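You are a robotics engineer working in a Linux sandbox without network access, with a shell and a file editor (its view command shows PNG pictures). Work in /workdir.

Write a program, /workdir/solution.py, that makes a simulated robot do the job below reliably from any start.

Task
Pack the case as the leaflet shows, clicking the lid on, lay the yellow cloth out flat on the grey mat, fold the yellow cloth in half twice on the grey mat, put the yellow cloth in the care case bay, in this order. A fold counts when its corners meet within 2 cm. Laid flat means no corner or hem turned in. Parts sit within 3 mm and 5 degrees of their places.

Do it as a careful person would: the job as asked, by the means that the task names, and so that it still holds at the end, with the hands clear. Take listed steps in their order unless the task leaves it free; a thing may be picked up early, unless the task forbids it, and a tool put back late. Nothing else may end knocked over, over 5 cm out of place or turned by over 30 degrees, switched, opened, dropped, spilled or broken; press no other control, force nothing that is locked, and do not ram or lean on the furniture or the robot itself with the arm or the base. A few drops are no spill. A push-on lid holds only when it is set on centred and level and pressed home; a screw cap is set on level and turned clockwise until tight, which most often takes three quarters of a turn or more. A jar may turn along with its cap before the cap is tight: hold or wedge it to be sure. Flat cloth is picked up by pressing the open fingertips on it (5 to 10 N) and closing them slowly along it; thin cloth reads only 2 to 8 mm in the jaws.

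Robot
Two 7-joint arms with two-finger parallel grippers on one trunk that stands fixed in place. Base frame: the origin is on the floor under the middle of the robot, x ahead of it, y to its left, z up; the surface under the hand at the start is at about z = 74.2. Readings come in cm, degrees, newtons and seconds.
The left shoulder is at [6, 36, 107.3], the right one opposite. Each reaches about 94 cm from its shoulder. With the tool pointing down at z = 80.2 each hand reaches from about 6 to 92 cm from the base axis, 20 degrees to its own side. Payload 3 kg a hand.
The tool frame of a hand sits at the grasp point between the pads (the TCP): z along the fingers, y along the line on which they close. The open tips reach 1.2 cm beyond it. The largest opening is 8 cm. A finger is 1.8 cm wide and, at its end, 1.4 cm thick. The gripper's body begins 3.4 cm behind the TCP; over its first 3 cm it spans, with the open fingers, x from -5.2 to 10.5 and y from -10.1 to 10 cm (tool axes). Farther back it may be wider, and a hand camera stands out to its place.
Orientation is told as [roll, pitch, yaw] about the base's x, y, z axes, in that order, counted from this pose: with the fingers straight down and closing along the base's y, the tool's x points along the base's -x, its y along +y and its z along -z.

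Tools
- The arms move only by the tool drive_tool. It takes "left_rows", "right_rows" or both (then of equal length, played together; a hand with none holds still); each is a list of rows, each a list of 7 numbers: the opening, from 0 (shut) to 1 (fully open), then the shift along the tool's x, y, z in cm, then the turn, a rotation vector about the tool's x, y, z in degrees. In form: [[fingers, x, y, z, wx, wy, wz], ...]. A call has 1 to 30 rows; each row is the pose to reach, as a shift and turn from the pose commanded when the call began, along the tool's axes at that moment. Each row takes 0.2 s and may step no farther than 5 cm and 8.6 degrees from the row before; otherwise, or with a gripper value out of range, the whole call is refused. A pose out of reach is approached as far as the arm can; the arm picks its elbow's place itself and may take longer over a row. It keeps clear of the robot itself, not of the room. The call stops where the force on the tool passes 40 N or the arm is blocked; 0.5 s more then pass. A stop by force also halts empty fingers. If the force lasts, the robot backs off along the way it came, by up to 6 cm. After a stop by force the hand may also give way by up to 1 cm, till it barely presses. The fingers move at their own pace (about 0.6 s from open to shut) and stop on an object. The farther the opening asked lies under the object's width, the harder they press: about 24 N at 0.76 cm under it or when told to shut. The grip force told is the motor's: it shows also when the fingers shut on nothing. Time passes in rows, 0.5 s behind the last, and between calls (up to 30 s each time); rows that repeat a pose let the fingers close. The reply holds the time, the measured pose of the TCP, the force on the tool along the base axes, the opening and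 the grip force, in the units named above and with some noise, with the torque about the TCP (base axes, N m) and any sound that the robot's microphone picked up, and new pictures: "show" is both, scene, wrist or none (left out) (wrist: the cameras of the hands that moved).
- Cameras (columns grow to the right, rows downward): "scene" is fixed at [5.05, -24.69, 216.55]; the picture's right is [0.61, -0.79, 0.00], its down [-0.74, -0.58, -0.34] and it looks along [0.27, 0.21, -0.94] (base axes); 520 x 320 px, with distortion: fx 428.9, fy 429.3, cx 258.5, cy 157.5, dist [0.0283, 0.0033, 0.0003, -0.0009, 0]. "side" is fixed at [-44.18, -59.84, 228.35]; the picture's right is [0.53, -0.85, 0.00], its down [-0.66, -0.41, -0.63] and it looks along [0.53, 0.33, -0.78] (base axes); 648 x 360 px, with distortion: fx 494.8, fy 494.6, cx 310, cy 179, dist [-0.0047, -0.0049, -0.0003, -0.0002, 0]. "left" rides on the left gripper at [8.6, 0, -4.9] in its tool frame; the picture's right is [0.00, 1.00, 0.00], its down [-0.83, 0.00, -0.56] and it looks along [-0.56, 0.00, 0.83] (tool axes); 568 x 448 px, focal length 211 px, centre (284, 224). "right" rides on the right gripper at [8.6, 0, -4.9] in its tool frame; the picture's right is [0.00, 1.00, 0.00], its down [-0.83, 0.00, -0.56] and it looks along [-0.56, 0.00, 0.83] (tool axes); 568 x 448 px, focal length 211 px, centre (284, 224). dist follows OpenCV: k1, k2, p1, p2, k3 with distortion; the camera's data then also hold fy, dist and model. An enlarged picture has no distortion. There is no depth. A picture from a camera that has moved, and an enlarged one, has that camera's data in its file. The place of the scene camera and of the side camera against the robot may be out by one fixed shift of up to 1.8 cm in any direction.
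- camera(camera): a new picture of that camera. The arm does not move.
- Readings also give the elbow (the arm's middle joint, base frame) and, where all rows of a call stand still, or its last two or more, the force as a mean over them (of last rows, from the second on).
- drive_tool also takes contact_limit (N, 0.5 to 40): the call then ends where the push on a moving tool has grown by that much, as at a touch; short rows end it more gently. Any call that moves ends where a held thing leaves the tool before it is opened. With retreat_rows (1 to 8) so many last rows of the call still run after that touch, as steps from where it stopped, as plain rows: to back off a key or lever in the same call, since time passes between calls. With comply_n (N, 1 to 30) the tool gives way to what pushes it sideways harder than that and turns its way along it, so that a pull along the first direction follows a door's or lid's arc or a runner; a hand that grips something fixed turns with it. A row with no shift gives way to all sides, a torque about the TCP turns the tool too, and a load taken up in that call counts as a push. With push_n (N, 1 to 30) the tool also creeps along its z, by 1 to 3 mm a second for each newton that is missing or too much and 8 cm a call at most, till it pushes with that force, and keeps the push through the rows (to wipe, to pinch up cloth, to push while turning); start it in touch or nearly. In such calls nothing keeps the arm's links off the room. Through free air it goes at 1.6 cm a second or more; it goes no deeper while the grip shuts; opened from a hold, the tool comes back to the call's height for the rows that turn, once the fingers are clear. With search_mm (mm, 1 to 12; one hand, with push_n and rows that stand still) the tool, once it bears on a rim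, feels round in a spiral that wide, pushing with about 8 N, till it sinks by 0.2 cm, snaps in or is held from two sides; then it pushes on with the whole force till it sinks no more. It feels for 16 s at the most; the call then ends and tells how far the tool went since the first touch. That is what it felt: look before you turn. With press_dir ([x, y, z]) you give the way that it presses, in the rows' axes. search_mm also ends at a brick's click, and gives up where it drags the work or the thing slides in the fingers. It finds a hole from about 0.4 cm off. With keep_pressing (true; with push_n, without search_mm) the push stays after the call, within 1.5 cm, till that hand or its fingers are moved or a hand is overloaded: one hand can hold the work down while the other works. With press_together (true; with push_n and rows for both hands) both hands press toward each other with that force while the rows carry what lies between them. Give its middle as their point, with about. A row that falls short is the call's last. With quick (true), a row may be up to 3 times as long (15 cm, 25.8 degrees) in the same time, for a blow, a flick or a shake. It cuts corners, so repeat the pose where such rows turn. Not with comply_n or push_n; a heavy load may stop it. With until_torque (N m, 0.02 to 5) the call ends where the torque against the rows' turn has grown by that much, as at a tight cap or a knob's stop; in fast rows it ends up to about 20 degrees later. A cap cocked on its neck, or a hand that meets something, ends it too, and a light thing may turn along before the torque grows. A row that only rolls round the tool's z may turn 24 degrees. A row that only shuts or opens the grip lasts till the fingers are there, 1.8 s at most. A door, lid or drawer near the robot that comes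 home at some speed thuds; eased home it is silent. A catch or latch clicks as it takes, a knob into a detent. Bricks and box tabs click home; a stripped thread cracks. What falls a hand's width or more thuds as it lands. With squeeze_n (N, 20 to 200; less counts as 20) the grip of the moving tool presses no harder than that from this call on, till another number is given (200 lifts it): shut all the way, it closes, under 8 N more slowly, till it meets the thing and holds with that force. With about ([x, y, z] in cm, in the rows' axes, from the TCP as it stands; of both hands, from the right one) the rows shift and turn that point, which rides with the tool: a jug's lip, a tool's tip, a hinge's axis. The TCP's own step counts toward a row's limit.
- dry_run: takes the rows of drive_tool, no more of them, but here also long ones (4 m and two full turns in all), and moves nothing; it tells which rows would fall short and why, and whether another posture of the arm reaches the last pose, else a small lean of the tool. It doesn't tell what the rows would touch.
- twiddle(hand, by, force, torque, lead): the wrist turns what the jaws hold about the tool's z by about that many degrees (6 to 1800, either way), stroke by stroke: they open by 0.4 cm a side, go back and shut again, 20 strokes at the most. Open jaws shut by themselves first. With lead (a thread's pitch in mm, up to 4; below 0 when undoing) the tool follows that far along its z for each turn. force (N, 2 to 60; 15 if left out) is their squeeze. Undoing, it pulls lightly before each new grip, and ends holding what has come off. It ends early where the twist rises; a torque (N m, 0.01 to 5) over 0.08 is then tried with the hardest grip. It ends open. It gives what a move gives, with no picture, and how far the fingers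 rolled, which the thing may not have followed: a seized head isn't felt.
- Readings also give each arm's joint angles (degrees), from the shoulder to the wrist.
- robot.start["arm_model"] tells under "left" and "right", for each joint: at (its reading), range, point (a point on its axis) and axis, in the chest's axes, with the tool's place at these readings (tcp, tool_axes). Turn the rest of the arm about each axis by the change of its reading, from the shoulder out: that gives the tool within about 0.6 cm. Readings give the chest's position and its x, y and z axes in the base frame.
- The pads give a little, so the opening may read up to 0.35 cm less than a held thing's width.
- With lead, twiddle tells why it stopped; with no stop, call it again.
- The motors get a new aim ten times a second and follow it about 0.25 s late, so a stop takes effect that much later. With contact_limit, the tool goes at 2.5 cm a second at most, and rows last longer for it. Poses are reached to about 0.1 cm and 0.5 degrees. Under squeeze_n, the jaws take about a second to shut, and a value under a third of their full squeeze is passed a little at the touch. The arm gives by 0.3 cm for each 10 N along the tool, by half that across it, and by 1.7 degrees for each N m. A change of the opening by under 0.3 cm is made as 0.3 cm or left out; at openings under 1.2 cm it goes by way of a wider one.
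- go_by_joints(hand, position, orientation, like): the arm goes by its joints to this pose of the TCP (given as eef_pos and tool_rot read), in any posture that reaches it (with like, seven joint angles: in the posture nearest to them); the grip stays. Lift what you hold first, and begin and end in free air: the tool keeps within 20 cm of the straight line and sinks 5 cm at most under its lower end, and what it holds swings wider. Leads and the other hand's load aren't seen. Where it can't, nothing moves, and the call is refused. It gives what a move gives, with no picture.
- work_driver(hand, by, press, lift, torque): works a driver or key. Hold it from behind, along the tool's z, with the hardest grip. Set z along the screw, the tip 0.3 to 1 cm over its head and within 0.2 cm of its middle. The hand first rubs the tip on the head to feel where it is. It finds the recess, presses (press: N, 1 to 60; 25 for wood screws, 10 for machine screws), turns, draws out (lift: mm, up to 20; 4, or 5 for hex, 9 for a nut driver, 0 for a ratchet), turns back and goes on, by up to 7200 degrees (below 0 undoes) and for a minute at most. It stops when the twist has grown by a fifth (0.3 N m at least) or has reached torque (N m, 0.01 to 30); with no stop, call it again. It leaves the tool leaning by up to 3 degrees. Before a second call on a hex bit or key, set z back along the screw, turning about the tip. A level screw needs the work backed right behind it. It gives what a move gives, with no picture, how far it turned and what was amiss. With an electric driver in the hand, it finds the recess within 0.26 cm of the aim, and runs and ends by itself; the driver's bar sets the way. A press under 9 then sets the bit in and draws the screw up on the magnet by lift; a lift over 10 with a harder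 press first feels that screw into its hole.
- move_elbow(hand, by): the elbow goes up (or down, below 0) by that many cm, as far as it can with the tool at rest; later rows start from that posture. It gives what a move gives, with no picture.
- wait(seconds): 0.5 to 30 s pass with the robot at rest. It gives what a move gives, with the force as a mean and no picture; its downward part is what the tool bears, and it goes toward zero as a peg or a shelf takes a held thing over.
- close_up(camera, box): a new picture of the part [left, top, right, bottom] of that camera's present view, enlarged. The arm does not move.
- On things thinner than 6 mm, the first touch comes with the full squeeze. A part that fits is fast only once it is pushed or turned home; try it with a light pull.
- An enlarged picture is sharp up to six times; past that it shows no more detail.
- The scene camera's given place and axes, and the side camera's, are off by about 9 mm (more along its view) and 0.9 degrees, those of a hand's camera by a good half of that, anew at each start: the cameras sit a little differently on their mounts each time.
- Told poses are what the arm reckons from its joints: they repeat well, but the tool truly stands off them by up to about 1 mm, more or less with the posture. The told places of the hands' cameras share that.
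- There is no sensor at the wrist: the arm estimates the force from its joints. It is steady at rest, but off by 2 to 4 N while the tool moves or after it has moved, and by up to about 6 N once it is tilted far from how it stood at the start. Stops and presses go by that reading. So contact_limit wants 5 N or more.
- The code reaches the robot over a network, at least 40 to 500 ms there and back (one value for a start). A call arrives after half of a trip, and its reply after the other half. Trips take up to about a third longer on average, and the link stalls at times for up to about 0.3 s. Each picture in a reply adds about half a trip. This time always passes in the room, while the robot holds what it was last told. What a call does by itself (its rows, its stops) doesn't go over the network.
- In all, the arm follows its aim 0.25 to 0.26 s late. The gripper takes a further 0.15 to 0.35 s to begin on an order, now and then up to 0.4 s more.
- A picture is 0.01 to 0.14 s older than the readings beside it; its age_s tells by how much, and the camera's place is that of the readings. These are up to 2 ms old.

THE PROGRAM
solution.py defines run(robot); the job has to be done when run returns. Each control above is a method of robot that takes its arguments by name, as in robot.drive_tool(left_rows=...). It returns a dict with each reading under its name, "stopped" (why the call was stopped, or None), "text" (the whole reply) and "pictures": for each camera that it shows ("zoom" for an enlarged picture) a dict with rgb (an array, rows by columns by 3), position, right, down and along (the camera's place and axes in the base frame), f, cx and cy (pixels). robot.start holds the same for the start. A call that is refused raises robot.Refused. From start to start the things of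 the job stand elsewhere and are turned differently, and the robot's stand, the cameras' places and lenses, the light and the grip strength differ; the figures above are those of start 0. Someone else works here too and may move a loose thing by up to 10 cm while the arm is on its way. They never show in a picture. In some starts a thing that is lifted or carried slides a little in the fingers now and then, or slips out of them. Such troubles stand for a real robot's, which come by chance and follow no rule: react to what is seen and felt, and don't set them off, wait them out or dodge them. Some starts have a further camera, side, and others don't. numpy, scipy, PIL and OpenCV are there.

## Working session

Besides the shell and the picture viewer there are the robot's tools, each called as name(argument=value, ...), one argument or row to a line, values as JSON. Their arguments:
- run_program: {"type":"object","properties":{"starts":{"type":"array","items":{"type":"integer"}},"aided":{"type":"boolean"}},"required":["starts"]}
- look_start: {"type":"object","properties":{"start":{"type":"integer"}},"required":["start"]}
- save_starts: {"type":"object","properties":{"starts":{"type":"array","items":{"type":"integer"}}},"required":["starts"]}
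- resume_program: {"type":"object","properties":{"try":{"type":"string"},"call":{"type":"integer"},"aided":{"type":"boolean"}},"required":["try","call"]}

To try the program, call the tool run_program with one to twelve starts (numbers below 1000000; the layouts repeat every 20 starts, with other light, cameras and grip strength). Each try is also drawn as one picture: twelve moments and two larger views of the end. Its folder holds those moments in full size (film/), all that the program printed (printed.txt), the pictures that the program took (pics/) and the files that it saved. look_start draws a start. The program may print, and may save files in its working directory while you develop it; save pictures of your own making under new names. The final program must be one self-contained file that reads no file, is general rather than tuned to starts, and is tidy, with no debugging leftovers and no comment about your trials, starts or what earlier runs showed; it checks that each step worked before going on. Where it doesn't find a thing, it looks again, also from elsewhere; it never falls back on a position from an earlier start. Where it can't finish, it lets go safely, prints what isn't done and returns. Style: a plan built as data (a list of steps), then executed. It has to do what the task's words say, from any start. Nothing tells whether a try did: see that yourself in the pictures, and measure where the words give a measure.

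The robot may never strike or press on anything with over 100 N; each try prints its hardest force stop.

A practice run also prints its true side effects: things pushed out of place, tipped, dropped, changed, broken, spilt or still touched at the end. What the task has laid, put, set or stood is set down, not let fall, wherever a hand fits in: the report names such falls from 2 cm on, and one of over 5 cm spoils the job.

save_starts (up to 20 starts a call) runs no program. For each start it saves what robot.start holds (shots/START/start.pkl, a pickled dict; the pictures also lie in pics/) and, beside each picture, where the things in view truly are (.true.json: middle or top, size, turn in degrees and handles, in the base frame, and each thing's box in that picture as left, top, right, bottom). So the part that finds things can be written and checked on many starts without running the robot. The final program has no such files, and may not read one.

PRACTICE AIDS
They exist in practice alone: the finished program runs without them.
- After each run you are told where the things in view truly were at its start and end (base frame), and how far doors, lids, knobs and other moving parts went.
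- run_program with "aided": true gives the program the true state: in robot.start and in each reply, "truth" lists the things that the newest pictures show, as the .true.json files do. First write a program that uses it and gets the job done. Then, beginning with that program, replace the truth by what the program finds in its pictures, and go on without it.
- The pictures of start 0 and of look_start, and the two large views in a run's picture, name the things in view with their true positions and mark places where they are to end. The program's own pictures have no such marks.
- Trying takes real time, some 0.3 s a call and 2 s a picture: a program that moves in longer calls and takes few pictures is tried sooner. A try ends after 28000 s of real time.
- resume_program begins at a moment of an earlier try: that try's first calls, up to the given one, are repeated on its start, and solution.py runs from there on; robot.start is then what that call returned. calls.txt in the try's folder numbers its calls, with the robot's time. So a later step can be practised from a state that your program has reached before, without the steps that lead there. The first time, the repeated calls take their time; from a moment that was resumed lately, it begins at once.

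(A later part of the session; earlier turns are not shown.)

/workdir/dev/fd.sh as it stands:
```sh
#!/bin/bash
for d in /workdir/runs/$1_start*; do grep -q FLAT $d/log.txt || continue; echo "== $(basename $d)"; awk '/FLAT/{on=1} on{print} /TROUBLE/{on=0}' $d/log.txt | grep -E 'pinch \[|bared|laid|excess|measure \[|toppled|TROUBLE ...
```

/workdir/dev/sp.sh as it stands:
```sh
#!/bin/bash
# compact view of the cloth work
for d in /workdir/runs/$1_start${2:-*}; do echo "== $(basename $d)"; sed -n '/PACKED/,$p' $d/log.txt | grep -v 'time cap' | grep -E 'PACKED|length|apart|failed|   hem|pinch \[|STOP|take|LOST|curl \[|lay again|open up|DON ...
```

```bash
cd /workdir; dev/sp.sh 103 | cut -c1-900; dev/sp.sh 098 | cut -c1-900
```

```text
== 103_start60
 PACKED@419|S0.3|OPEN|L-135 c2 0.4=0.2|len 33.88|R90 c0 5.4=0.28|apart 22.54|R135 c1 1.9=0.23|S0.43|OPEN|L45 c0 0.2=0.2|len 30.45|R90 c2 5.0|STOPheld=0.8|STOP other arm|STOP other arm|apart 18.14|FAIL|S0.54|OPEN|L-180 c0 7.5=0.23|len 26.2|L-90 c2 0.2=0.0|CLOTH LOST L 45.66 4.74 76.1|L-135 c2 0.2=0.2|len 31.65|R90 c0 5.6=0.2|apart 22.54|R135 c3 0.4=0.0|R90 c3 0.3=0.25|S0.41|OPEN|L-135 c0 0.6=0.23|len 29.23|R90 c2 5.7=0.3|apart 14.54|FAIL|
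== 103_start61
 PACKED@306|S0.25|OPEN|L-135 c2 0.2=0.21|len 34.8|R90 c0 5.7=0.25|apart 22.3|R135 c1 0.2=0.0|CLOTH LOST R 55.23 1.33 76.2|R90 c1 0.3=0.21|S0.48|OPEN|L0 c3 1.8=0.2|len 28.66|L-90 c1 1.9=0.21|len 31.22|R90 c3 4.5=0.21|apart 25.22|R135 c0 0.3=0.0|R90 c0 0.2=0.0|R-180 c0 0.2=0.21|S0.95|STOP 40 N|S1.0|S0.99|c1.36|curl 70.28 -21.85 -0.2 true 0 0.5|c1.48|c0.06|S0.98|c0.7|curl 69.64 -22.38 -0.06 true 0 0.4|c1.59|c0.06|S0.97|c0.7|curl 69.65 -22.39 -0.1 true 0 0.3|c1.42|c0.09|S1.0|c0.52|curl 67.37 -21.98 -0.04 true 0 0.3|c1.56|curl 38.38 7.52 -0.12 true 2 0.3|S0.99|c0.46|curl 67.36 -21.99 -0.1 true 0 0.3|c1.45|curl 38.38 7.5 -0.17 true 2 0.4|S1.0|c0.52|curl 73.41 -21.96 -0.14 true 0 0.4|c1.53|c0.0|S0.99|c0.49|curl 73.39 -21.96 -0.14 true 0 0.4|c1.45|curl 46.2 9.26 -0.02 true 2 0.2|S0.99|c0.43|curl 67.58 -21.94 -0.02 true 0 0.3|c1.41|curl 38.38 7.41 -0.12 true 2 0.3|S0.99|c0.45|curl 67.59 -21.94 -0
== 103_start62
 PACKED@354|S0.22|OPEN|L-135 c3 0.3=0.0|L-90 c3 0.3=0.21|len 30.43|R90 c1 5.7=0.21|apart 21.94|R135 c2 0.1=0.17|S0.9|S0.99|S1.0|c0.42|c0.44|c1.4|c0.19|S1.0|c0.39|c0.46|c1.35|c0.19|S0.99|c0.38|c0.47|c0.64|c0.23|S1.0|c0.42|c0.53|c1.22|c0.12|S1.0|c0.41|c0.49|c1.29|c0.15|S1.01|c0.43|c0.36|c1.32|c0.17|S1.0|c0.39|c0.32|c0.43|c0.2|S1.01|c0.3|c0.33|c0.59|c0.18|AGAIN 0 -1 0.66T|L-90 c0 0.4=0.0|CLOTH LOST L 38.33 5.95 76.2|L-135 c0 0.2|STOP 40 N=0.07|L-90 c0 0.1|STOP 40 N=0.0|CLOTH LOST L 38.49 5.32 76.4|L-180 c0 0.2|STOP 40 N|STOP 40 N=0.0|FAIL|
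== 103_start63
 PACKED@404|S0.21|OPEN|L-135 c2 0.3=0.0|L-90 c2 0.2=0.0|L-180 c2 0.2=0.0|L-135 c2 0.2=0.22|len 32.83|R90 c0 5.7=0.18|apart 23.93|R135 c3 0.3=0.0|R90 c3 0.2=0.18|S0.92|S1.0|S1.0|c0.17|c0.62|c0.12|c1.26|S1.0|c0.18|c0.65|c0.11|c1.36|S1.0|c0.13|c0.6|c0.11|c0.78|S1.01|c0.08|c0.6|c0.11|c1.44|S1.0|c0.07|c0.53|c0.09|c1.13|S1.0|c0.18|c0.49|c0.11|c1.03|S1.0|curl 45.6 -11.97 -0.01 true 0 0.2|c0.54|c0.04|c1.44|S1.0|curl 45.62 -11.98 -0.0 true 0 0.2|c0.53|c0.04|c1.48|AGAIN 1 1 0.62T|L-135 c2 0.4=0.3|R90 c3 0.6=0.22|
== 103_start64
 PACKED@375|S0.24|OPEN|L-135 c2 0.3=0.0|L-90 c2 0.2=0.0|L-180 c2 0.3=0.19|len 24.65|L-90 c0 0.2=0.0|L45 c0 0.2=0.23|len 26.44|L-90 c2 0.2=0.22|len 29.51|R90 c0 5.9=0.21|apart 23.66|R135 c3 0.2=1.08|S0.67|AGAIN 78 -1 1.06F|L90 c0 0.2=0.0|L45 c0 0.2=0.16|R90 c3 0.5=0.24|S0.94|S0.99|S1.0|c0.11|c0.39|c0.31|c0.03|DONE@836 FLAT=0.21 R 0.23|excess 0.84 0.19 0.97|DONE@886 in half=0.48 R 0.2|excess 1.29 1.26 0.88|TROUBLE@985 in half again the corners of do not meet|S0.26|OPEN|L45 c2 14.4=0.25|len 21.32|L0 c2 1.6|STOPheld=0.16|len 20.64|L-90 c0 0.3=0.2|len 34.24|R90 c2 5.2=0.19|apart 24.72|R135 c1 0.2|STOPheld=0.19|
== 103_start66
 PACKED@432|S0.3|OPEN|L-135 c2 0.7=0.17|len 33.67|R90 c0 5.5=0.21|apart 23.24|R135 c1 0.1=0.21|S0.68|AGAIN 85 -1 0.87F|L90 c0 0.2=0.21|R90 c1 0.3=0.21|S0.95|S1.01|S1.01|c0.37|c0.12|c0.45|c0.46|DONE@725 FLAT=0.21 R 0.21|excess 0.47 0.25 0.99|DONE@777 in half|STOPheld=0.32 R 0.21|excess 0.53 0.61 0.95|DONE@880 in half again|excess 0.6 0.54 0.95|STOPheld=0.0|excess 0.27 0.83 0.91|TROUBLE@913 in the bay the corners of do not meet|S0.24|OPEN|L45 c3 13.4|STOPheld=0.21|len 26.83|L-90 c2 0.2=0.17|len 33.82|R90 c0 5.4=0.21|apart 21.53|R135 c3 0.6=0.0|R90 c3 0.3=0.28|
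== 103_start68

== 103_start71
 PACKED@416|S0.26|OPEN|L-135 c3 0.2=0.22|len 31.03|R90 c1 5.7=0.22|apart 23.13|R90 c0 0.9|STOPheld=1.15|S0.9|AGAIN 0 -1 1.49F|L90 c2 0.4=0.0|L45 c2 0.3=0.19|R-90 c1 3.6=0.19|S0.9|S0.99|S0.99|c0.6|c0.33|c0.53|curl 31.56 -2.36 -0.03 true 2 0.3|DONE@734 FLAT=0.22 R 0.22|excess 0.47 0.11 0.99|DONE@782 in half=0.35 R 0.38|excess 1.86 0.29 0.98|TROUBLE@887 in half again the corners of do not meet|S0.28|OPEN|L-135 c1 18.8=0.19|len 17.96|L-90 c0 0.2=0.0|L45 c0 0.3=0.19|len 32.11|R90 c2 5.5=0.19|apart 22.96|R135 c3 0.2=0.22|
== 103_start72
 PACKED@249|S0.29|OPEN|L-135 c2 0.3=0.18|len 34.19|R90 c0 5.2=0.2|apart 20.73|R45 c1 0.6=0.29|S0.45|OPEN|L-135 c0 0.3|STOP 40 N=1.35|len 32.66|R90 c2 5.3=0.0|R135 c2 5.2=0.2|apart 22.59|R135 c1 0.2=0.24|S0.78|AGAIN 89 -1 1.77F|L90 c2 0.4=0.24|R90 c1 1.2=0.26|S0.95|S0.98|S1.0|c0.42|c0.1|c1.24|curl 41.56 -2.78 -0.09 true 2 0.3|S0.99|c0.45|c0.09|c0.73|curl 42.51 -2.17 -0.06 true 2 0.2|DONE@699 FLAT=0.21 R 0.21|excess 0.78 0.26 0.98|DONE@744 in half=0.32 R 0.26|excess 2.31 0.3 0.97|TROUBLE@859 in half again the corners of do not meet|S0.29|OPEN|L-135 c2 12.5=0.16|len 30.05|R90 c0 5.5=0.16|apart 22.49|R135 c1 0.3=0.12|R90 c1 0.2=0.24|S0.41|OPEN|L-135 c0 0.4=0.2|len 34.7|R90 c2 5.6=0.2|apart 22.61|R135 c1 0.2|STOPheld=0.27|
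== 103_start77
 PACKED@275|S0.31|OPEN|L-135 c2 0.2=0.0|L-90 c2 0.2=0.0|CLOTH LOST L 75.57 11.8 76.1|L-180 c2 0.4=0.24|len 29.04|R135 c0 5.8=0.24|apart 27.32|R135 c3 4.3=0.24|S0.36|OPEN|L90 c1 8.7=0.14|len 27.4|L-90 c2 0.7=0.18|len 33.62|R90 c0 5.8=0.17|apart 21.77|R135 c1 0.4=0.0|CLOTH LOST R 62.38 0.17 76.1|R45 c1 0.1=0.2|S0.73|AGAIN -6 -1 1.03F|L90 c3 0.2=0.22|R-90 c0 0.5=0.0|R135 c0 0.2=0.0|R-90 c0 0.3=0.42|S0.93|S0.98|S0.99|c0.38|c0.43|c0.44|c0.35|DONE@851 FLAT=0.22 R 0.22|excess 0.29 0.1 0.99|DONE@912 in half=0.27 R 0.22|excess 0.67 1.41 0.91|TROUBLE@1015 in half again the corners of do not meet|S0.26|OPEN|L-180 c2 19.3=0.0|L-45 c2 19.3=0.18|len 13.54|L-90 c1 0.3=0.21|len 32.9|R90 c3 6.5=0.22|apart 21.61|R90 c2 0.3=0.18|
== 103_start85
 PACKED@389|S0.3|OPEN|L-135 c2 0.2=0.0|L-90 c2 0.1=0.0|L-180 c2 0.3=0.2|len 33.69|R90 c0 5.6=0.2|apart 22.4|R135 c1 0.1=0.2|S0.54|AGAIN -1 1 2.08F|L-90 c2 0.3=0.17|R90 c1 0.5=0.23|S0.75|AGAIN -7 -1 2.3F|L90 c3 3.5=0.23|R-90 c0 1.2=0.17|S0.92|S0.99|S1.0|c0.51|c0.43|c0.31|c0.6|DONE@775 FLAT=0.23 R 0.23|excess 0.49 0.1 0.98|DONE@834 in half=0.55 R 0.2|excess 0.24 0.31 0.95|DONE@947 in half again|excess 0.3 0.31 0.95|STOPheld=0.41|excess 0.44 0.22 0.95|DONE@997 in the bay|
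== 103_start98
 PACKED@333|S0.29|OPEN|L-135 c2 0.2=0.2|len 34.45|R90 c0 5.5|STOPheld=0.19|apart 21.33|R135 c3 3.0=0.14|S0.81|AGAIN 0 -1 1.5F|L90 c1 1.5=0.19|R-90 c0 0.5=0.05|R135 c0 1.0=0.0|R-90 c0 0.4=0.0|R-180 c0 0.1=0.25|S0.84|S0.93|S0.93|S0.93|S0.93|S0.93|AGAIN -1 1 0.72F|L-45 c2 1.8=0.18|R-180 c3 3.7=0.0|R45 c3 1.4=0.0|R45 c3 1.7=0.22|S0.84|S0.91|S0.93|S0.93|S0.93|AGAIN -1 1 0.74F|L-45 c2 1.8=0.2|R-180 c3 3.7=0.0|R45 c3 1.5=0.18|
== 098_start40
 PACKED@351|S0.3|OPEN|L-135 c2 0.2=0.23|len 34.15|R90 c0 5.5=0.23|apart 22.97|R135 c1 0.0=0.0|R90 c1 0.1=0.19|S0.83|S0.93|S0.91|S0.97|c0.04|c0.41|c0.16|c0.33|S0.99|curl 37. -16.87 -0.18 true 0 0.4|c0.39|c0.24|c0.37|DONE@636 FLAT=0.23 R 0.23|excess 0.6 0.37 0.97|DONE@687 in half=0.42 R 0.19|excess 0.77 0.89 0.92|TROUBLE@772 in half again the corners of do not meet|S0.25|OPEN|L45 c3 14.2=1.37|len 20.86|L-90 c3 5.7|STOPheld=0.27|len 25.38|L-90 c1 2.3=0.19|len 31.34|R90 c3 5.5=0.19|apart 26.23|R135 c2 0.1=0.27|
== 098_start41
 PACKED@314|S0.25|OPEN|L-135 c2 0.2=0.24|len 33.93|R90 c0 5.5=0.2|apart 22.75|R135 c3 0.4=0.0|R90 c3 1.6=0.22|S0.93|S0.98|S0.98|c0.09|c1.46|curl 70.03 7.37 -0.28 true 2 0.6|c0.52|S0.97|c0.14|c1.64|c0.05|c0.47|S0.98|c0.16|c2.7|c0.08|c0.49|S1.0|c0.1|c1.73|c0.02|c0.31|S0.98|c0.12|c1.64|c0.1|c0.29|S0.99|c0.12|c2.74|curl 73.37 7.34 -0.19 true 2 0.6|c0.29|S0.98|c0.15|c2.59|curl 73.95 6.98 -0.04 true 2 0.3|c0.34|S0.99|c0.22|c2.1|curl 67.38 7.27 -0.07 true 2 0.4|c0.29|S0.98|c0.25|c2.5|c0.18|c0.31|AGAIN -0 -1 0.73T|L-90 c1 0.4=0.22|R90 c0 1.8=0.0|R135 c0 0.3=0.0|R90 c0 0.2|STOP 40 N=0.11|R-180 c0 0.3|STOP 40 N=0.0|FAIL|
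== 098_start42
 PACKED@331|S0.21|OPEN|L-135 c0 5.1=0.41|len 22.14|L-90 c2 0.5=0.0|L45 c2 0.3=0.2|len 23.52|L-90 c0 0.3=0.1|L45 c0 0.2=0.17|len 25.79|L-90 c2 0.3=0.24|len 33.82|R90 c0 5.6=0.24|apart 22.64|R135 c3 1.8=0.2|S0.79|AGAIN -0 -1 1.12F|L90 c1 0.5=0.24|R-90 c0 0.6=0.0|R135 c0 0.4=0.0|R-90 c0 0.2|STOP 40 N=0.31|S0.9|S0.97|S0.99|c0.31|c1.54|curl 66.01 7.08 -0.01 true 2 0.2|c0.46|S0.98|c0.38|c2.07|curl 66.29 6.8 -0.04 true 2 0.1|c0.41|S0.98|c0.37|c2.06|c0.03|c0.45|S1.0|c0.42|c1.41|c0.0|c0.46|S0.99|c0.36|c2.01|curl 69.13 5.8 -0.01 true 2 0.1|c0.51|S1.0|c0.24|c1.55|c0.05|c0.4|S0.99|c0.39|c1.69|c0.02|c0.45|S1.0|c0.31|c0.6|curl 68.33 7.22 -0.02 true 2 0.2|c0.48|DONE@1224 FLAT=0.2 R 0.2|excess 0.73 0.14 0.98|DONE@1276 in half=0.34 R 0.17|excess 0.6 0.1 0.98|DONE@1364 in half again|excess 0.6 0.1 0.97|STOPheld=0.17|excess 0.6 0.2 0.96=0.2|excess 0.8 0.2 0.95=0.2|TROUBLE@1442 in the bay the folded cloth c
== 098_start43
 PACKED@362|S0.21|OPEN|L-135 c2 0.3=0.2|len 34.1|R90 c0 5.5=0.04|R135 c0 5.0=0.2|apart 22.07|R135 c1 0.2|STOPheld=0.0|R90 c1 0.3=0.23|S0.48|OPEN|L0 c3 1.1=0.2|len 28.72|R90 c1 5.4=0.2|apart 24.35|R135 c2 0.3=0.2|S0.6|AGAIN 80 -1 0.83F|L90 c1 0.1=0.2|R-90 c2 0.6=0.0|R135 c2 0.2=0.2|S0.96|S0.99|S1.0|curl 47. -12.23 -0.03 true 2 0.4|c1.29|c0.29|c0.43|S0.99|c0.39|c0.37|c0.23|c0.44|DONE@869 FLAT=0.2 R 0.2|excess 0.32 0.23 0.99|DONE@916 in half|STOPheld=0.27 R 0.2=0.47 R 0.2|excess 0.6 -0.17 0.95|DONE@1048 in half again|excess 0.5 -0.17 0.95|STOPheld=0.31|excess 0.25 0. 0.92|DONE@1096 in the bay|
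== 098_start44
 PACKED@412|S0.24|OPEN|L-135 c2 0.1=0.0|L-90 c2 0.1=0.0|L-180 c2 0.1=0.16|len 23.24|L-90 c0 0.2=0.12|L-135 c0 0.5=0.2|len 33.55|R90 c2 5.7=0.16|apart 23.86|R135 c1 1.9=0.2|S0.76|AGAIN -9 -1 1.12F|L90 c3 0.5=0.2|R-90 c2 0.6=0.2|S0.96|S1.0|S1.01|c0.19|c0.43|c0.3|c0.6|DONE@842 FLAT=0.2 R 0.2|excess 1.24 0.46 0.96|DONE@891 in half=0.0 R 0.16=0.27 R 0.16|TROUBLE@1026 in half again the strip could not be pinched|S0.45|AGAIN 97 1 0.71F|L90 c2 0.5=0.23|R90 c0 0.4=0.2|STOP stopped in row 7 R hand: the force on the tool passed its limit at 44 N the readings are from after the None|STOP stopped in row 5 L hand: the force on the tool passed its limit at 44 N the readings are from after the None|STOP stopped in row 5 L hand: the force on the tool passed its limit at 43 N the readings are from after the None|STOP stopped in row 6 L hand: the force on the tool passed its limit at 42 N the readings are 
== 098_start46
 PACKED@528|S0.29|OPEN|L-135 c2 0.3=0.23|len 31.75|R90 c0 6.0=0.2|apart 21.91|R135 c1 0.2=0.2|S0.87|S0.92|S0.97|c0.17|c1.69|c0.07|c1.92|S0.98|c0.17|c2.25|c0.21|c2.88|S0.98|c0.38|c3.41|c0.16|c1.57|S0.99|c0.37|c1.81|c0.15|c0.58|S0.98|c0.33|c2.66|c0.08|c0.53|S0.99|c0.26|c0.75|c0.17|c0.23|DONE@1025 FLAT=0.2 R 0.2|excess 0.68 0.1 0.98|DONE@1075 in half=0.3 R 0.17|excess 0.85 0.01 0.94|DONE@1165 in half again|excess 0.9 0.02 0.94=0.17|excess 0.43 0.11 0.94=0.26|excess 0.26 1.36 0.94|DONE@1238 in the bay|
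== 098_start48
 PACKED@308|S0.2|OPEN|L-135 c2 0.2=0.23|len 34.67|R90 c0 5.4=0.0|R135 c0 4.8=0.13|R90 c0 5.1=0.17|apart 21.84|R135 c1 0.1=0.3|S0.78|AGAIN -0 -1 1.46F|L90 c3 5.3=0.23|R-90 c0 0.5=0.0|R135 c0 0.2|STOP 40 N=0.0|R-90 c0 0.2=0.0|R-180 c0 0.2|STOP 40 N|STOP 40 N=0.0|FAIL|S0.77|AGAIN 90 1 0.99F|L-90 c3 5.3=0.26|R90 c2 3.8|STOPheld=0.23|S0.77|AGAIN 4 -1 0.96F|L90 c0 0.3|STOPheld=0.0|L-135 c0 0.3=0.2|R-90 c1 3.4=0.0|R135 c1 0.7|STOP 40 N=0.0|R-90 c1 0.3|STOP 40 N=0.17|S0.9|S0.98|S0.99|c0.66|c0.53|curl 60.63 2.18 -0.18 true 3 0.4|c0.13|DONE@895 FLAT=0.23 R 0.2|excess 0.65 0.17 0.98|DONE@940 in half=0.53 R 0.0|STOP 40 N=0.59 R 0.26|excess 0.39 0.41 0.98|DONE@1076 in half again|excess 0.35 0.4 0.97|STOPheld=0.46|excess 0.36 0.31 0.99|DONE@1124 in the bay|
== 098_start51
 PACKED@441|S0.26|OPEN|L-135 c3 0.2=0.22|len 28.48|L-90 c1 0.2=0.26|len 29.28|R90 c3 5.5=0.29|apart 25.08|R135 c0 0.3=0.99|S0.94|AGAIN -1 -1 0.7F|L90 c2 0.3=0.0|L45 c2 0.2=0.29|R-90 c3 2.6=0.22|S0.97|S1.0|S1.0|c0.24|c0.32|c1.1|c0.04|DONE@814 FLAT=0.22 R 0.22|excess 0.47 0.17 0.98|DONE@863 in half|STOP 40 N=0.35 R 0.0=0.29 R 0.24|TROUBLE@1028 in half again the strip could not be pinched|S0.42|OPEN|L-135 c2 0.4=0.18|len 34.72|R90 c0 5.6=0.18|apart 21.47|R135 c3 0.1=0.0|R90 c3 0.3=0.07|R-180 c3 0.4=0.0|CLOTH LOST R 48.64 0.47 76.2|R90 c3 0.3=0.29|
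== 098_start52
 PACKED@287|S0.29|OPEN|L-135 c2 0.3=0.2|len 33.98|R90 c0 5.5=0.2|apart 20.11|R135 c1 0.3=0.17|STOPheld|lost91|FAIL|S0.34|OPEN|L-135 c3 0.4=0.17|len 27.13|L-90 c1 4.2=0.23|len 29.85|R90 c3 3.3=0.2|apart 24.88|R135 c2 0.3=0.2|S0.95|AGAIN -8 -1 0.5F|L90 c0 0.3=0.0|L-135 c0 0.2=0.17|R-90 c3 6.6=0.0|R135 c3 4.0=0.0|R-90 c3 0.1=0.2|S0.91|S0.97|S0.99|c0.1|c0.04|c0.37|c0.05|S0.98|c0.1|curl 71.97 -31.1 -0.17 true 2 0.4|c2.19|c0.14|S0.98|c0.07|curl 72.52 -30.45 -0.1 true 2 0.4|c3.27|c0.08|S0.98|c0.03|curl 73.01 -29.94 -0.03 true 2 0.3|c2.98|c0.1|S1.0|c0.18|curl 67.85 -31.45 -0.1 true 2 0.4|c0.75|c0.02|DONE@1072 FLAT=0.2 R 0.25|excess 0.77 0.34 0.96|DONE@1126 in half|STOPheld=0.17 R 0.17=0.42 R 0.2|excess 0.72 -0.23 0.91|TROUBLE@1308 in half again the corners of do not meet|S0.25|OPEN|L-135 c2 0.3|STOPheld=0.17|len 25.98|L-90 c2 7.8|STOPheld=0.25|len 25.57|L-90 c3 0.2=0.17|len 32.62|R90 c2 5.6=0.0|
== 098_start57
 PACKED@343|S0.31|OPEN|L-135 c2 0.3=0.24|len 34.63|R90 c0 5.6=0.21|apart 23.93|R135 c3 0.2=0.0|R90 c3 0.3=0.22|S0.92|AGAIN -3 -1 1.93F|L90 c1 1.7=0.2|R-90 c0 1.0|STOPheld=0.2|S0.96|S0.99|S1.0|c0.63|c0.9|curl 75.39 -3.37 -0.12 true 2 0.4|c0.44|DONE@696 FLAT=0.25 R 0.24|excess 0.89 0.18 0.97|DONE@755 in half=0.39 R 0.2|excess 0.83 0.28 0.95|DONE@860 in half again|excess 0.77 0.21 0.95|STOPheld=0.2|excess 0.88 0.29 0.92|STOPheld=0.23|STOP 40 N|excess -0.07 0.83 0.85|TROUBLE@944 in the bay the corners of do not meet|S0.23|OPEN|R135 c3 13.3=0.21|L-90 c3 0.2=0.21|len 32.88|R90 c1 5.6=0.23|apart 24.48|R135 c0 0.3=0.0|CLOTH LOST R 63.82 -2.05 76.1|R90 c0 0.2=0.0|R-180 c0 0.2=0.0|R90 c0 0.1=0.2|
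== 098_start65
 PACKED@423|S0.3|OPEN|L-135 c3 1.6=0.28|len 31.15|R90 c1 5.6=0.24|apart 25.42|R135 c0 0.2=0.24|S0.83|S0.99|S0.99|c0.33|c0.09|c0.09|c0.1|DONE@641 FLAT=0.2 R 0.24|excess 0.57 0.18 0.97|DONE@699 in half=0.36 R 0.16|excess 0.4 1.73 0.87|TROUBLE@805 in half again the corners of do not meet|S0.25|OPEN|L-135 c3 14.1=0.0|L-90 c3 14.2=0.2|len 22.76|L-90 c1 0.4=0.2|len 33.45|R90 c3 5.5=0.24|apart 24.83|R135 c2 0.3|STOPheld=0.16|
== 098_start78
 PACKED@439|S0.29|OPEN|L-135 c2 0.3=0.2|len 35.07|R90 c0 5.6=0.2|apart 21.55|R135 c3 1.8=0.0|R90 c3 1.0=0.0|R-180 c3 1.6=0.0|R90 c3 0.6=0.2|S0.89|S0.99|S0.99|c0.24|c0.25|curl 80.52 12.67 -0.16 true 2 0.4|c0.35|DONE@713 FLAT=0.2 R 0.2|excess 0.78 0.16 0.96|DONE@770 in half=0.28 R 0.18=0.4 R 0.4|excess 0.73 0.06 0.96|DONE@944 in half again|excess 0.67 0.07 0.95|STOPheld=0.2|excess 1.06 -0.01 0.91|TROUBLE@973 in the bay the corners of do not meet|S0.24|OPEN|L-135 c0 0.2=0.2|len 33.94|R90 c3 5.5=0.22|apart 23.97|R135 c2 0.7=0.2|
```

```bash
cd /workdir; dev/fd.sh 083 | cut -c1-1100; dev/fd.sh 098 | cut -c1-1300; diff dev/src_bak1/s80_fold.py src/s80_fold.py | head -150
```

```text
== 083_start22
 pinch [left, 0.22, right, 0.22]| laid 2.8 {01:0.7,23:0.8}| measure 0.9 {01:0.6,23:0.8}| excess [0.45 0.28] 0.98| bared 0.00 0.00 0.9 {01:0.6,23:0.8}| bared 1.33 0.78 1.1 {01:0.6,23:1.1}| pinch [left, 0.47, right, 0.0]| bared 0.00 0.38 1.4 {01:1.0,23:0.9}| bared 1.07 1.20 1.5 {01:1.0,23:1.2}| pinch [left, 0.47, right, 0.22]| laid 3.2 {01:0.7,02:1.2,12:0.6,03:1.6,13:1.5,23:1.3}| toppled 3.5 {01:0.6,02:1.0,12:0.6,03:1.3,13:1.3,23:1.1}| measure 2.1 {01:0.6,02:1.1,12:0.6,03:1.2,13:1.3,23:1.1}| excess [0.8 0.4] 0.95| measure 2.1 {01:0.7,02:0.9,12:0.6,03:1.4,13:1.4,23:1.0}| excess [0.78 0.18] 0.94| measure 2.1 {01:0.7,02:0.9,12:0.6,03:1.4,13:1.4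,23:1.0}| excess [0.76 0.22] 0.94| pinch [right, 0.0]| measure 2.2 {01:5.2,02:4.8,12:0.5,03:3.8,13:1.4,23:1.2}| excess [1.32 2.19] 0.84| TROUBLE put the cloth in the bay the corners of the cloth do not meet|
== 083_start23
 pinch [left, 0.2, right, 0.2]| laid 3.0 {12:1.1,03:1.0}| measure 1.7 {12:1.1,03:1.0}| excess [0.96 0.13] 0.97| bared 0.00 0.00 1.7 {12:1.1,03:1.0}| bared 1.33 0.39 0.9 {12:0.5,03:0.7}| bared 0.69 0.93 1.2 {12:0.4,03:0.8}| pinch [left, 0.1, right, 0.32]| TROUBLE fold the cloth in half again the cloth slipped out of the fingers|
== 083_start24
 pinch [left, 0.21, right, 0.21]| laid 2.9 {01:0.2,23:0.9}| measure 1.2 {01:0.2,23:0.9}| excess [0.5 0.2] 0.99| bared 0.00 0.00 1.2 {01:0.2,23:0.9}| bared 1.33 1.01 1.2 {01:0.6,23:1.6}| pinch [left, 0.53, right, 0.16]| laid 3.3 {01:1.9,02:2.3,12:0.8,03:2.0,13:0.9,23:1.4}| toppled 3.0 {01:1.2,02:1.6,12:0.6,03:1.4,13:1.0,23:1.5}| measure 2.4 {01:1.3,02:1.6,12:0.6,03:1.4,13:1.0,23:1.5}| excess [0.53 0.29] 0.96| measure 2.4 {01:0.5,02:0.6,12:0.1,03:1.8,13:1.4,23:1.4}| excess [0.27 0.43] 0.96| measure 2.4 {01:0.5,02:0.6,12:0.1,03:1.8,13:1.4,23:1.4}| excess [0.34 0.39] 0.96| pinch [right, 0.37]| towed 3.0 {01:0.7,02:0.7,12:0.2,03:1.6,13:1.2,23:1.3}| towed 4.0 {01:0.5,02:0.5,12:0.2,03:1.6,13:1.3,23:1.3}| towed 3.7 {01:0.3,02:0.4,12:0.2,03:1.4,13:1.1,23:1.2}| toppled 3.3 {01:0.3,02:0.3,12:0.2,03:1.4,13:1.2,23:1.2}| measure 3.1 {01:0.3,02:0.4,12:0.2,03:1.4,13:1.2,23:1.2}| excess [0.19 0.37] 0.96|
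== 083_start26
 pinch [left, 0.22, right, 0.26]| laid 2.8 {12:0.5,03:0.8}| measure 0.8 {12:0.5,03:0.8}| excess [0.26 0.1 ] 0.99| bared 0.00 0.00 0.8 {12:0.5,03:0.8}| bared 1.33 0.72 1.0 {12:0.4,03:1.3}| pinch [left, 0.42, right, 0.32]| laid 3.1 {01:0.7,02:1.4,12:1.1,03:1.4,13:1.0,23:2.0}| toppled 2.7 {01:0.6,02:1.0,12:0.8,03:1.4,13:1.1,23:1.7}| measure 1.8 {01:0.6,02:1.0,12:0.8,03:1.4,13:1.0,23:1.6}| excess [0.29 0.24] 0.99| measure 1.3 {01:0.4,02:1.6,12:1.4,03:1.1,13:0.9,23:1.6}| excess [0.3 0.2] 0.99| measure 1.3 {01:0.4,02:1.6,12:1.4,03:1.1,13:0.9,23:1.6}| excess [0.39 0.18] 0.98| pinch [right, 0.46]| towed 3.6 {01:0.6,02:1.5,12:1.2,03:1.1,13:0.8,23:1.5}| towed 5.5 {01:0.5,02:1.3,12:1.0,03:1.0,13:0.8,23:1.3}| towed 3.3 {01:0.5,02:0.8,12:0.5,03:1.0,13:0.7,23:1.0}| toppled 3.1 {01:0.5,02:0.8,12:0.4,03:1.0,13:0.8,23:1.0}| measure 1.9 {01:0.5,02:0.8,12:0.4,03:1.0,13:0.8,23:1.0}| excess [0.33 0.42] 0.98|
== 083_start30
 pinch [left, 0.22, right, 0.22]| laid 2.8 {01:1.4,23:0.1}| measure 1.4 {01:1.4,23:0.1}| excess [0.51 0.33] 0.98| bared 0.00 0.00 1.4 {01:1.4,23:0.1}| bared 1.33 0.71 1.1 {01:1.7,23:0.6}| pinch [left, 0.48, right, 0.33]| laid 3.3 {01:1.6,02:1.8,12:1.7,03:0.6,13:1.3,23:1.3}| toppled 3.0 {01:1.6,02:1.3,12:1.5,03:0.5,13:1.4,23:0.9}| measure 1.7 {01:1.7,02:1.3,12:1.5,03:0.5,13:1.5,23:0.9}| excess [0.56 0.4 ] 0.98| measure 1.4 {01:1.3,02:1.0,12:2.0,03:0.3,13:1.6,23:0.9}| excess [0.32 1.04] 0.95| measure 1.4 {01:1.3,02:1.0,12:2.0,03:0.3,13:1.6,23:0.9}| excess [0.4 1.02] 0.95| pinch [right, 0.18]| towed 4.0 {01:5.3,02:1.1,12:4.6,03:0.8,13:5.3,23:0.7}| towed 5.9 {01:4.8,02:1.5,12:3.9,03:1.1,13:4.4,23:0.5}| towed 4.5 {01:4.2,02:2.1,12:3.0,03:1.0,13:3.6,23:1.3}| toppled 3.6 {01:4.2,02:2.1,12:2.8,03:1.0,13:3.6,23:1.4}| measure 3.6 {01:4.2,02:2.1,12:2.8,03:1.0,13:3.5,23:1.3}|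 excess [0.11 2.6 ] 0.9| TROUBLE put the cloth in the bay the corners of the cloth do not meet|
== 083_start31
 pinch [left, 0.2, right, 0.2]| laid 2.8 {12:0.4,03:0.6}| measure 1.5 {12:0.4,03:0.6}| excess [0.74 0.25] 0.97| bared 0.00 0.00 1.5 {12:0.4,03:0.6}| bared 1.33 0.53 1.0 {12:0.6,03:0.2}| bared 0.55 0.71 1.1 {12:0.7,03:0.3}| pinch [left, 0.24, right, 0.0]| bared 0.00 0.00 1.9 {12:1.2,03:0.5}| bared 1.70 1.34 2.2 {12:1.5,03:0.2}| pinch [left, 0.36, right, 0.0]| TROUBLE fold the cloth in half again the strip could not be pinched|
== 083_start34
 pinch [left, 0.23, right, 0.2]| laid 2.8 {12:1.3,03:0.7}| measure 1.7 {12:1.3,03:0.7}| excess [0.45 0.13] 0.98| bared 0.00 0.00 1.7 {12:1.3,03:0.7}| bared 1.33 0.39 0.8 {12:0.8,03:0.3}| bared 0.69 0.73 1.1 {12:0.7,03:0.4}| pinch [left, 0.31, right, 0.2]| laid 3.4 {01:1.9,02:0.9,12:1.1,03:0.6,13:1.3,23:0.5}| toppled 2.8 {01:1.0,02:0.5,12:0.8,03:0.2,13:0.9,23:0.4}| measure 2.0 {01:1.1,02:0.5,12:0.8,03:0.2,13:0.9,23:0.4}| excess [0.37 0.24] 0.98| measure 1.4 {01:0.9,02:0.9,12:1.4,03:0.2,13:0.9,23:0.7}| excess [0.43 0.32] 0.97| measure 1.4 {01:0.9,02:0.9,12:1.4,03:0.2,13:0.9,23:0.7}| excess [0.39 0.4 ] 0.97| pinch [right, 0.43]| towed 3.7 {01:0.8,02:1.4,12:1.0,03:0.5,13:0.7,23:0.9}| towed 3.4 {01:0.7,02:1.3,12:1.0,03:0.4,13:0.7,23:0.9}| towed 4.0 {01:0.4,02:1.1,12:0.9,03:0.4,13:0.2,23:0.7}| toppled 3.6 {01:0.5,02:1.1,12:0.8,03:0.4,13:0.3,23:0.7}| measure 2.0 {01:0.4,02:1.1,12:0.8,03:0.4,13:0.3,23:0.7}| excess [0.3 0.4] 0.99|
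== 083_start45
 TROUBLE fold the cloth in half the cloth could not be pinched| TROUBLE fold the cloth in half the cloth could not be pinched| pinch [left, 0.23, right, 0.23]| laid 2.8 {12:0.9,03:0.5}| measure 1.7 {12:0.9,03:0.6}| excess [0.7 0.19] 0.98| bared 0.00 0.00 1.7 {12:0.9,03:0.6}| bared 1.33 0.47 0.9 {12:0.8,03:0.2}| bared 0.61 0.65 1.0 {12:0.9,03:0.1}| pinch [left, 0.23, right, 0.0]| bared 0.00 0.64 2.1 {12:0.5,03:1.2}| bared 0.81 0.92 2.0 {12:0.7,03:1.0}| bared 0.53 1.26 2.1 {12:1.1,03:0.9}| pinch [left, 0.27, right, 0.2]| laid 3.7 {02:3.5,12:3.5,03:0.6,23:2.9}| toppled 3.5 {02:2.8,12:3.4,03:0.6,13:5.7,23:2.3}| measure 3.2 {02:2.9,12:3.4,03:0.7,13:5.7,23:2.3}| excess [1.78 0.56] 0.91| measure 3.0 {01:5.8,02:3.0,12:3.0,03:0.7,13:5.9,23:2.9}| excess [1.78 0.64] 0.91| measure 3.0 {01:5.8,02:3.0,12:3.0,03:0.7,13:5.9,23:2.9}| excess [1.75 0.62] 0.91| pinch [right, 0.2]| towed 3.7 {02:4.1,12:3.2,03:3.5,13:5.7,23:2.5}| towed 5.4 {02:4.3,12:3.3,03:3.4,23:2.8}| towed 4.2 {01:6.0,02:5.3,12:2.5,03:3.4,13:5.0,23:3.5}| toppled 4.2 {01:5.9,02:5.2,12:2.5,03:3.2,13:4.8,23:3.4}| measure 4.2 {01:5.9,02:5.
== 083_start58
 TROUBLE fold the cloth in half the cloth could not be pinched| TROUBLE fold the cloth in half the cloth could not be pinched| TROUBLE fold the cloth in half the cloth could not be pinched| TROUBLE fold the cloth in half the cloth could not be pinched| TROUBLE fold the cloth in half the cloth could not be pinched| TROUBLE fold the cloth in half the cloth could not be pinched| TROUBLE fold the cloth in half the cloth could not be pinched|
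== 098_start40
 pinch [left, 0.23, right, 0.23]| laid 2.8 {01:2.0,23:0.7}| measure 2.0 {01:2.0,23:0.7}| excess [0.6 0.37] 0.97| bared 0.00 0.00 2.0 {01:2.0,23:0.7}| bared 1.33 0.00 1.1 {01:1.2,23:0.4}| bared 1.33 0.82 1.5 {01:0.7,23:0.3}| pinch [left, 0.42, right, 0.19]| laid 3.7 {01:0.9,02:4.4,12:3.8,03:1.4,13:0.8,23:4.3}| toppled 3.4 {01:0.9,02:2.9,12:2.5,03:0.8,13:0.6,23:3.0}| measure 3.2 {01:0.9,02:2.8,12:2.4,03:0.8,13:0.6,23:3.0}| excess [0.77 0.89] 0.92| TROUBLE fold the cloth in half again the corners of the cloth do not meet|
== 098_start42
 pinch [left, 0.2, right, 0.2]| laid 2.9 {01:1.8,23:1.0}| measure 1.8 {01:1.7,23:1.0}| excess [0.73 0.14] 0.98| bared 0.00 0.00 1.8 {01:1.7,23:1.0}| bared 1.33 0.58 1.1 {01:1.3,23:0.5}| pinch [left, 0.34, right, 0.17]| laid 3.6 {01:0.9,02:2.4,12:2.0,03:1.4,13:1.1,23:2.3}| toppled 3.4 {01:0.9,02:1.3,12:1.0,03:1.1,13:1.1,23:1.6}| measure 2.7 {01:1.0,02:1.4,12:1.0,03:1.1,13:1.1,23:1.6}| excess [0.6 0.1] 0.98| measure 2.7 {01:1.0,02:1.4,12:1.0,03:1.1,13:1.1,23:1.6}| excess [0.6 0.1] 0.97| pinch [right, 0.17]| measure 2.1 {01:1.0,02:1.7,12:1.2,03:1.0,13:1.2,23:1.9}| excess [0.6 0.2] 0.96| pinch [right, 0.2]| measure 2.0 {01:1.2,02:1.9,12:1.1,03:1.1,13:1.5,23:2.1}| excess [0.8 0.2] 0.95| pinch [right, 0.2]| TROUBLE put the cloth in the bay the folded cloth could not be pinched|
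== 098_start43
 pinch [left, 0.2, right, 0.2]| laid 3.0 {12:0.8,03:0.7}| measure 1.6 {12:0.8,03:0.7}| excess [0.32 0.23] 0.99| bared 0.00 0.00 1.6 {12:0.8,03:0.7}| bared 1.33 0.69 1.0 {12:0.8,03:0.6}| pinch [left, 0.27, right, 0.2]| bared 0.00 0.41 2.4 {12:0.5,03:0.6}| bared 1.04 1.49 2.5 {12:0.9,03:0.5}| pinch [left, 0.47, right, 0.2]| laid 4.0 {01:2.2,02:2.3,12:1.7,03:1.4,13:1.7,23:0.9}| toppled 4.1 {01:1.5,02:1.8,12:1.6,03:1.3,13:1.4,23:0.5}| measure 4.0 {01:1.5,02:1.8,12:1.6,03:1.2,13:1.3,23:0.6}| excess [ 0.6 -0.17] 0.95| measure 4.0 {01:1.5,02:1.8,12:1.6,03:1.2,13:1.3,23:0.6}| excess [ 0.5 -0.17] 0.95| pinch [right, 0.31]| towed 3.4 {01:1.4,02:1.3,12:1.4,03:1.2,13:1.4,23:0.1}| towed 3.1 {01:1.6,02:1.1,12:1.9,03:0.9,13:2.0,23:0.3}| towed 4.1 {01:2.7,02:0.9,12:2.3,03:0.8,13:2.6,23:0.4}| toppled 4.1 {01:2.5,02:1.0,12:2.3,03:0.8,13:2.5,23:0.4}| measure 4.1 {01:2.5,02:1.0,12:2.3,03:0.8,13:2.5,23:0.4}| excess [0.25 0. ] 0.92|
== 098_start44
 pinch [left, 0.2, right, 0.2]| laid 3.0 {01:1.2,23:3.1}| measure 1.9 {01:1.1,23:3.0}| excess [1.24 0.46] 0.96| bared 0.00 0.00 1.9 {01:1.1,23:3.0}| bared 1.33 0.02 2.0 {01:0.7,23:2.7}| bared 1.06 0.75 1.8 {01:0.4,23:2.2}| pinch [left, 0.0, right, 0.16]| bared 0.00 0.78 2.7 {01:0.7,23:1.6}| bared 0.67 1.10 2.2 {01:0.5,23:1.8}| pinch [left, 0.27, right, 0.16]| TROUBLE fold the cloth in half again the strip could not be pinched|
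== 098_start46
 pinch [left, 0.2, right, 0.2]| laid 2.7 {01:2.1,23:2.6}| measure 1.8 {01:2.1,23:2.6}| excess [0.68 0.1 ] 0.98| bared 0.00 0.00 1.8 {01:2.1,23:2.6}| bared 1.33 0.38 2.0 {01:1.4,23:2.3}| bared 0.70 0.81 2.0 {01:1.1,23:2.0}| pinch [left, 0.3, right, 0.17]| laid 3.4 {01:2.8,02:2.4,12:0.9,03:3.3,13:0.5,23:1.0}| toppled 3.2 {01:2.4,02:1.4,12:1.2,03:2.7,13:0.6,23:1.3}| measure 2.6 {01:2.4,02:1.5,12:1.1,03:2.8,13:0.7,23:1.3}| excess [0.85 0.01] 0.94| measure 2.6 {01:2.4,02:1.5,12:1.1,03:2.8,13:0.7,23:1.3}| excess [0.9 0.02] 0.94| pinch [right, 0.17]| measure 2.4 {01:2.3,02:1.6,12:0.9,03:2.7,13:0.6,23:1.2}| excess [0.43 0.11] 0.94| pinch [right, 0.26]| towed 3.9 {01:1.9,02:2.0,12:0.8,03:2.8,13:1.0,23:1.3}| towed 3.9 {01:1.9,02:1.7,12:1.3,03:2.6,13:0.8,23:1.8}| towed 4.3 {01:2.7,02:1.8,12:1.3,03:0.6,13:2.5,23:1.9}| toppled 3.3 {01:2.7,02:1.8,12:1.3,03:0.6,13:2.5,23:1.9}| measure 3.3 {01:2.7,02:1.8,12:1.3,03:0.6,13:2.5,23:1.9}| excess [0.26 1.36] 0.94|
== 098_start48
 pinch [left, 0.23, right, 0.2]| laid 2.7 {01:1.7,23:0.4}| measure 1.4 {01:1.7,23:0.4}| excess [0.65 0.17] 0.98| bared 0.00 0.00 1.4 {01:1.7,23:0.4}| bared 1.33 0.73 1.1 {01:1.2,23:0.5}| pinch [left, 0.53, right, 0.0]| bared 0.00 0.52 1.5 {01:0.5,23:0.5}| bared 0.93 1.10 1.7 {01:0.3,23:0.7}| pinch [left, 0.59, right, 0.26]| laid 3.3 {01:0.3,02:0.3,12:0.3,03:1.2,13:1.1,23:0.9}| toppled 3.0 {01:0.3,02:0.3,12:0.4,03:1.0,13:0.9,23:0.8}| measure 1.9 {01:0.3,02:0.3,12:0.4,03:1.0,13:0.9,23:0.8}| excess [0.39 0.41] 0.98| measure 1.9 {01:0.3,02:0.3,12:0.4,03:1.0,13:0.9,23:0.8}| excess [0.35 0.4 ] 0.97| pinch [right, 0.46]| towed 3.4 {01:0.8,02:0.5,12:0.4,03:1.0,13:0.7,23:0.5}| towed 3.7 {01:0.7,02:0.4,12:0.4,03:0.7,13:0.7,23:0.4}| towed 3.5 {01:0.4,02:0.3,12:0.3,03:0.5,13:0.3,23:0.1}| toppled 3.5 {01:0.4,02:0.3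,12:0.2,03:0.5,13:0.2,23:0.1}| measure 1.9 {01:0.4,02:0.3,12:0.2,03:0.4,13:0.2,23:0.1}| excess [0.36 0.31] 0.99|
== 098_start51
 pinch [left, 0.22, right, 0.22]| laid 2.8 {01:0.7,23:0.7}| measure 1.5 {01:0.7,23:0.7}| excess [0.47 0.17] 0.98| bared 0.00 0.00 1.5 {01:0.7,23:0.7}| bared 1.33 0.41 0.9 {01:1.2,23:0.4}| bared 0.67 0.65 0.9 {01:1.2,23:0.4}| pinch [left, 0.35, right, 0.0]| bared 0.00 0.52 2.9 {01:1.5,23:0.9}| bared 0.93 0.54 2.3 {01:1.7,23:0.6}| bared 0.91 1.16 2.5 {01:2.4,23:0.3}| pinch [left, 0.29, right, 0.24]| TROUBLE fold the cloth in half again the strip could not be pinched|
== 098_start52
 pinch [left, 0.2, right, 0.25]| laid 3.2 {12:0.3,03:2.0}| measure 1.9 {12:0.3,03:1.8}| excess [0.77 0.34] 0.96| bared 0.00 0.00 1.9 {12:0.3,03:1.8}| bared 1.33 0.01 1.7 {12:0.9,03:1.3}| bared 1.07 0.76 1.6 {12:1.5,03:0.9}| pinch [left, 0.17, right, 0.17]| bared 0.00 0.69 1.8 {12:2.0,03:0.2}| bared 0.76 0.85 1.8 {12:2.0,03:0.2}| bared 0.60 1.28 1.8 {12:2.1,03:0.3}| pinch [left, 0.42, right, 0.2]| laid 4.6 {01:3.5,02:3.1,12:1.9,03:2.2,13:2.3,23:1.1}| toppled 4.7 {01:3.6,02:3.6,12:1.5,03:2.2,13:2.0,23:1.6}| measure 3.4 {01:3.4,02:3.5,12:1.6,03:2.2,13:1.9,23:1.6}| excess [ 0.72 -0.23] 0.91| TROUBLE fold the cloth in half again the corners of the cloth do not meet|
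== 098_start57
 pinch [left, 0.25, right, 0.24]| laid 2.8 {01:1.6,23:1.1}| measure 1.8 {01:1.6,23:1.0}| excess [0.89 0.18] 0.97| bared 0.00 0.00 1.8 {01:1.6,23:1.0}| bared 1.33 0.53 1.0 {01:1.1,23:0.8}| bared 0.55 0.71 1.1 {01:1.1,23:0.7}| pinch [left, 0.39, right, 0.2]| laid 3.3 {01:0.9,02:2.6,12:1.7,03:0.5,13:0.7,23:2.2}| toppled 3.4 {01:0.9,02:2.0,12:1.1,03:0.2,13:0.9,23:2.0}| measure 2.4 {01:0.8,02:2.0,12:1.2,03:0.2,13:0.9,23:2.0}| excess [0.83 0.28] 0.95| measure 2.4 {01:0.8,02:2.0,12:1.2,03:0.2,13:0.9,23:2.0}| excess [0.77 0.21] 0.95| pinch [right, 0.2]| measure 2.4 {01:0.9,02:2.1,12:1.3,03:0.3,13:1.0,23:2.3}| excess [0.88 0.29] 0.92| pinch [right, 0.23]| towed 3.3 {01:1.8,02:1.7,12:0.2,03:0.4,13:2.0,23:1.9}| towed 3.3 {01:2.6,02:1.7,12:1.3,03:0.5,13:2.9,23:2.0}| towed 5.9 {01:2.7,02:1.6,12:1.2,03:0.3,13:2.9,23:1.9}| toppled 5.6 {01:2.6,02:1.6,12:1.2,03:0.5,13:2.9,23:1.9}| measure 5.3 {01:2.6,02:1.6,12:1.3,03:0.5,13:2.9,23:1.9}| excess [-0.07 0.83] 0.85| TROUBLE put the cloth in the bay the corners of the cloth do not meet|
== 098_start65
 pinch [left, 0.2, right, 0.24]| laid 2.7 {12:1.8,03:0.3}| measure 1.8 {12:1.8,03:0.3}| excess [0.57 0.18] 0.97| bared 0.00 0.00 1.8 {12:1.8,03:0.3}| bared 1.33 0.22 0.8 {12:1.0,03:0.5}| bared 0.86 0.82 1.2 {12:0.9,03:0.8}| pinch [left, 0.36, right, 0.16]| laid 3.5 {01:2.5,02:2.4,12:0.3,03:1.3,13:3.0,23:3.1}| toppled 3.3 {01:2.4,02:2.3,12:0.2,03:1.0,13:2.6,23:2.6}| measure 3.4 {01:2.3,02:2.2,12:0.3,03:0.9,13:2.6,23:2.6}| excess [0.4 1.73] 0.87| TROUBLE fold the cloth in half again the corners of the cloth do not meet|
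== 098_start78
 pinch [left, 0.2, right, 0.2]| laid 3.1 {01:1.7,23:0.8}| measure 1.9 {01:1.6,23:0.9}| excess [0.78 0.16] 0.96| bared 0.00 0.00 1.9 {01:1.6,23:0.9}| bared 1.33 0.52 1.0 {01:1.3,23:0.5}| bared 0.56 0.68 1.0 {01:1.1,23:0.5}| pinch [left, 0.28, right, 0.18]| bared 0.00 0.47 2.4 {01:0.6,23:1.0}| bared 0.98 0.86 2.5 {01:0.8,23:0.7}| bared 0.59 0.92 2.5 {01:0.8,23:0.7}| bared 0.53 0.99 2.5 {01:0.9,23:0.7}| pinch [left, 0.4, right, 0.4]| laid 3.9 {01:0.9,02:2.9,12:2.1,03:1.8,13:1.2,23:1.5}| toppled 3.3 {01:0.8,02:2.2,12:1.6,03:1.7,13:1.5,23:1.1}| measure 3.1 {01:0.8,02:2.3,12:1.6,03:1.8,13:1.5,23:1.2}| excess [0.73 0.06] 0.96| measure 3.1 {01:0.8,02:2.3,12:1.6,03:1.8,13:1.5,23:1.2}| excess [0.67 0.07] 0.95| pinch [right, 0.2]| measure 2.9 {01:1.2,02:2.4,12:1.6,03:1.7,13:1.7,23:1.4}| excess [ 1.06 -0.01] 0.91| TROUBLE put the cloth in the bay the corners of the cloth do not meet|diff: dev/src_bak1/s80_fold.py: No such file or directory
```

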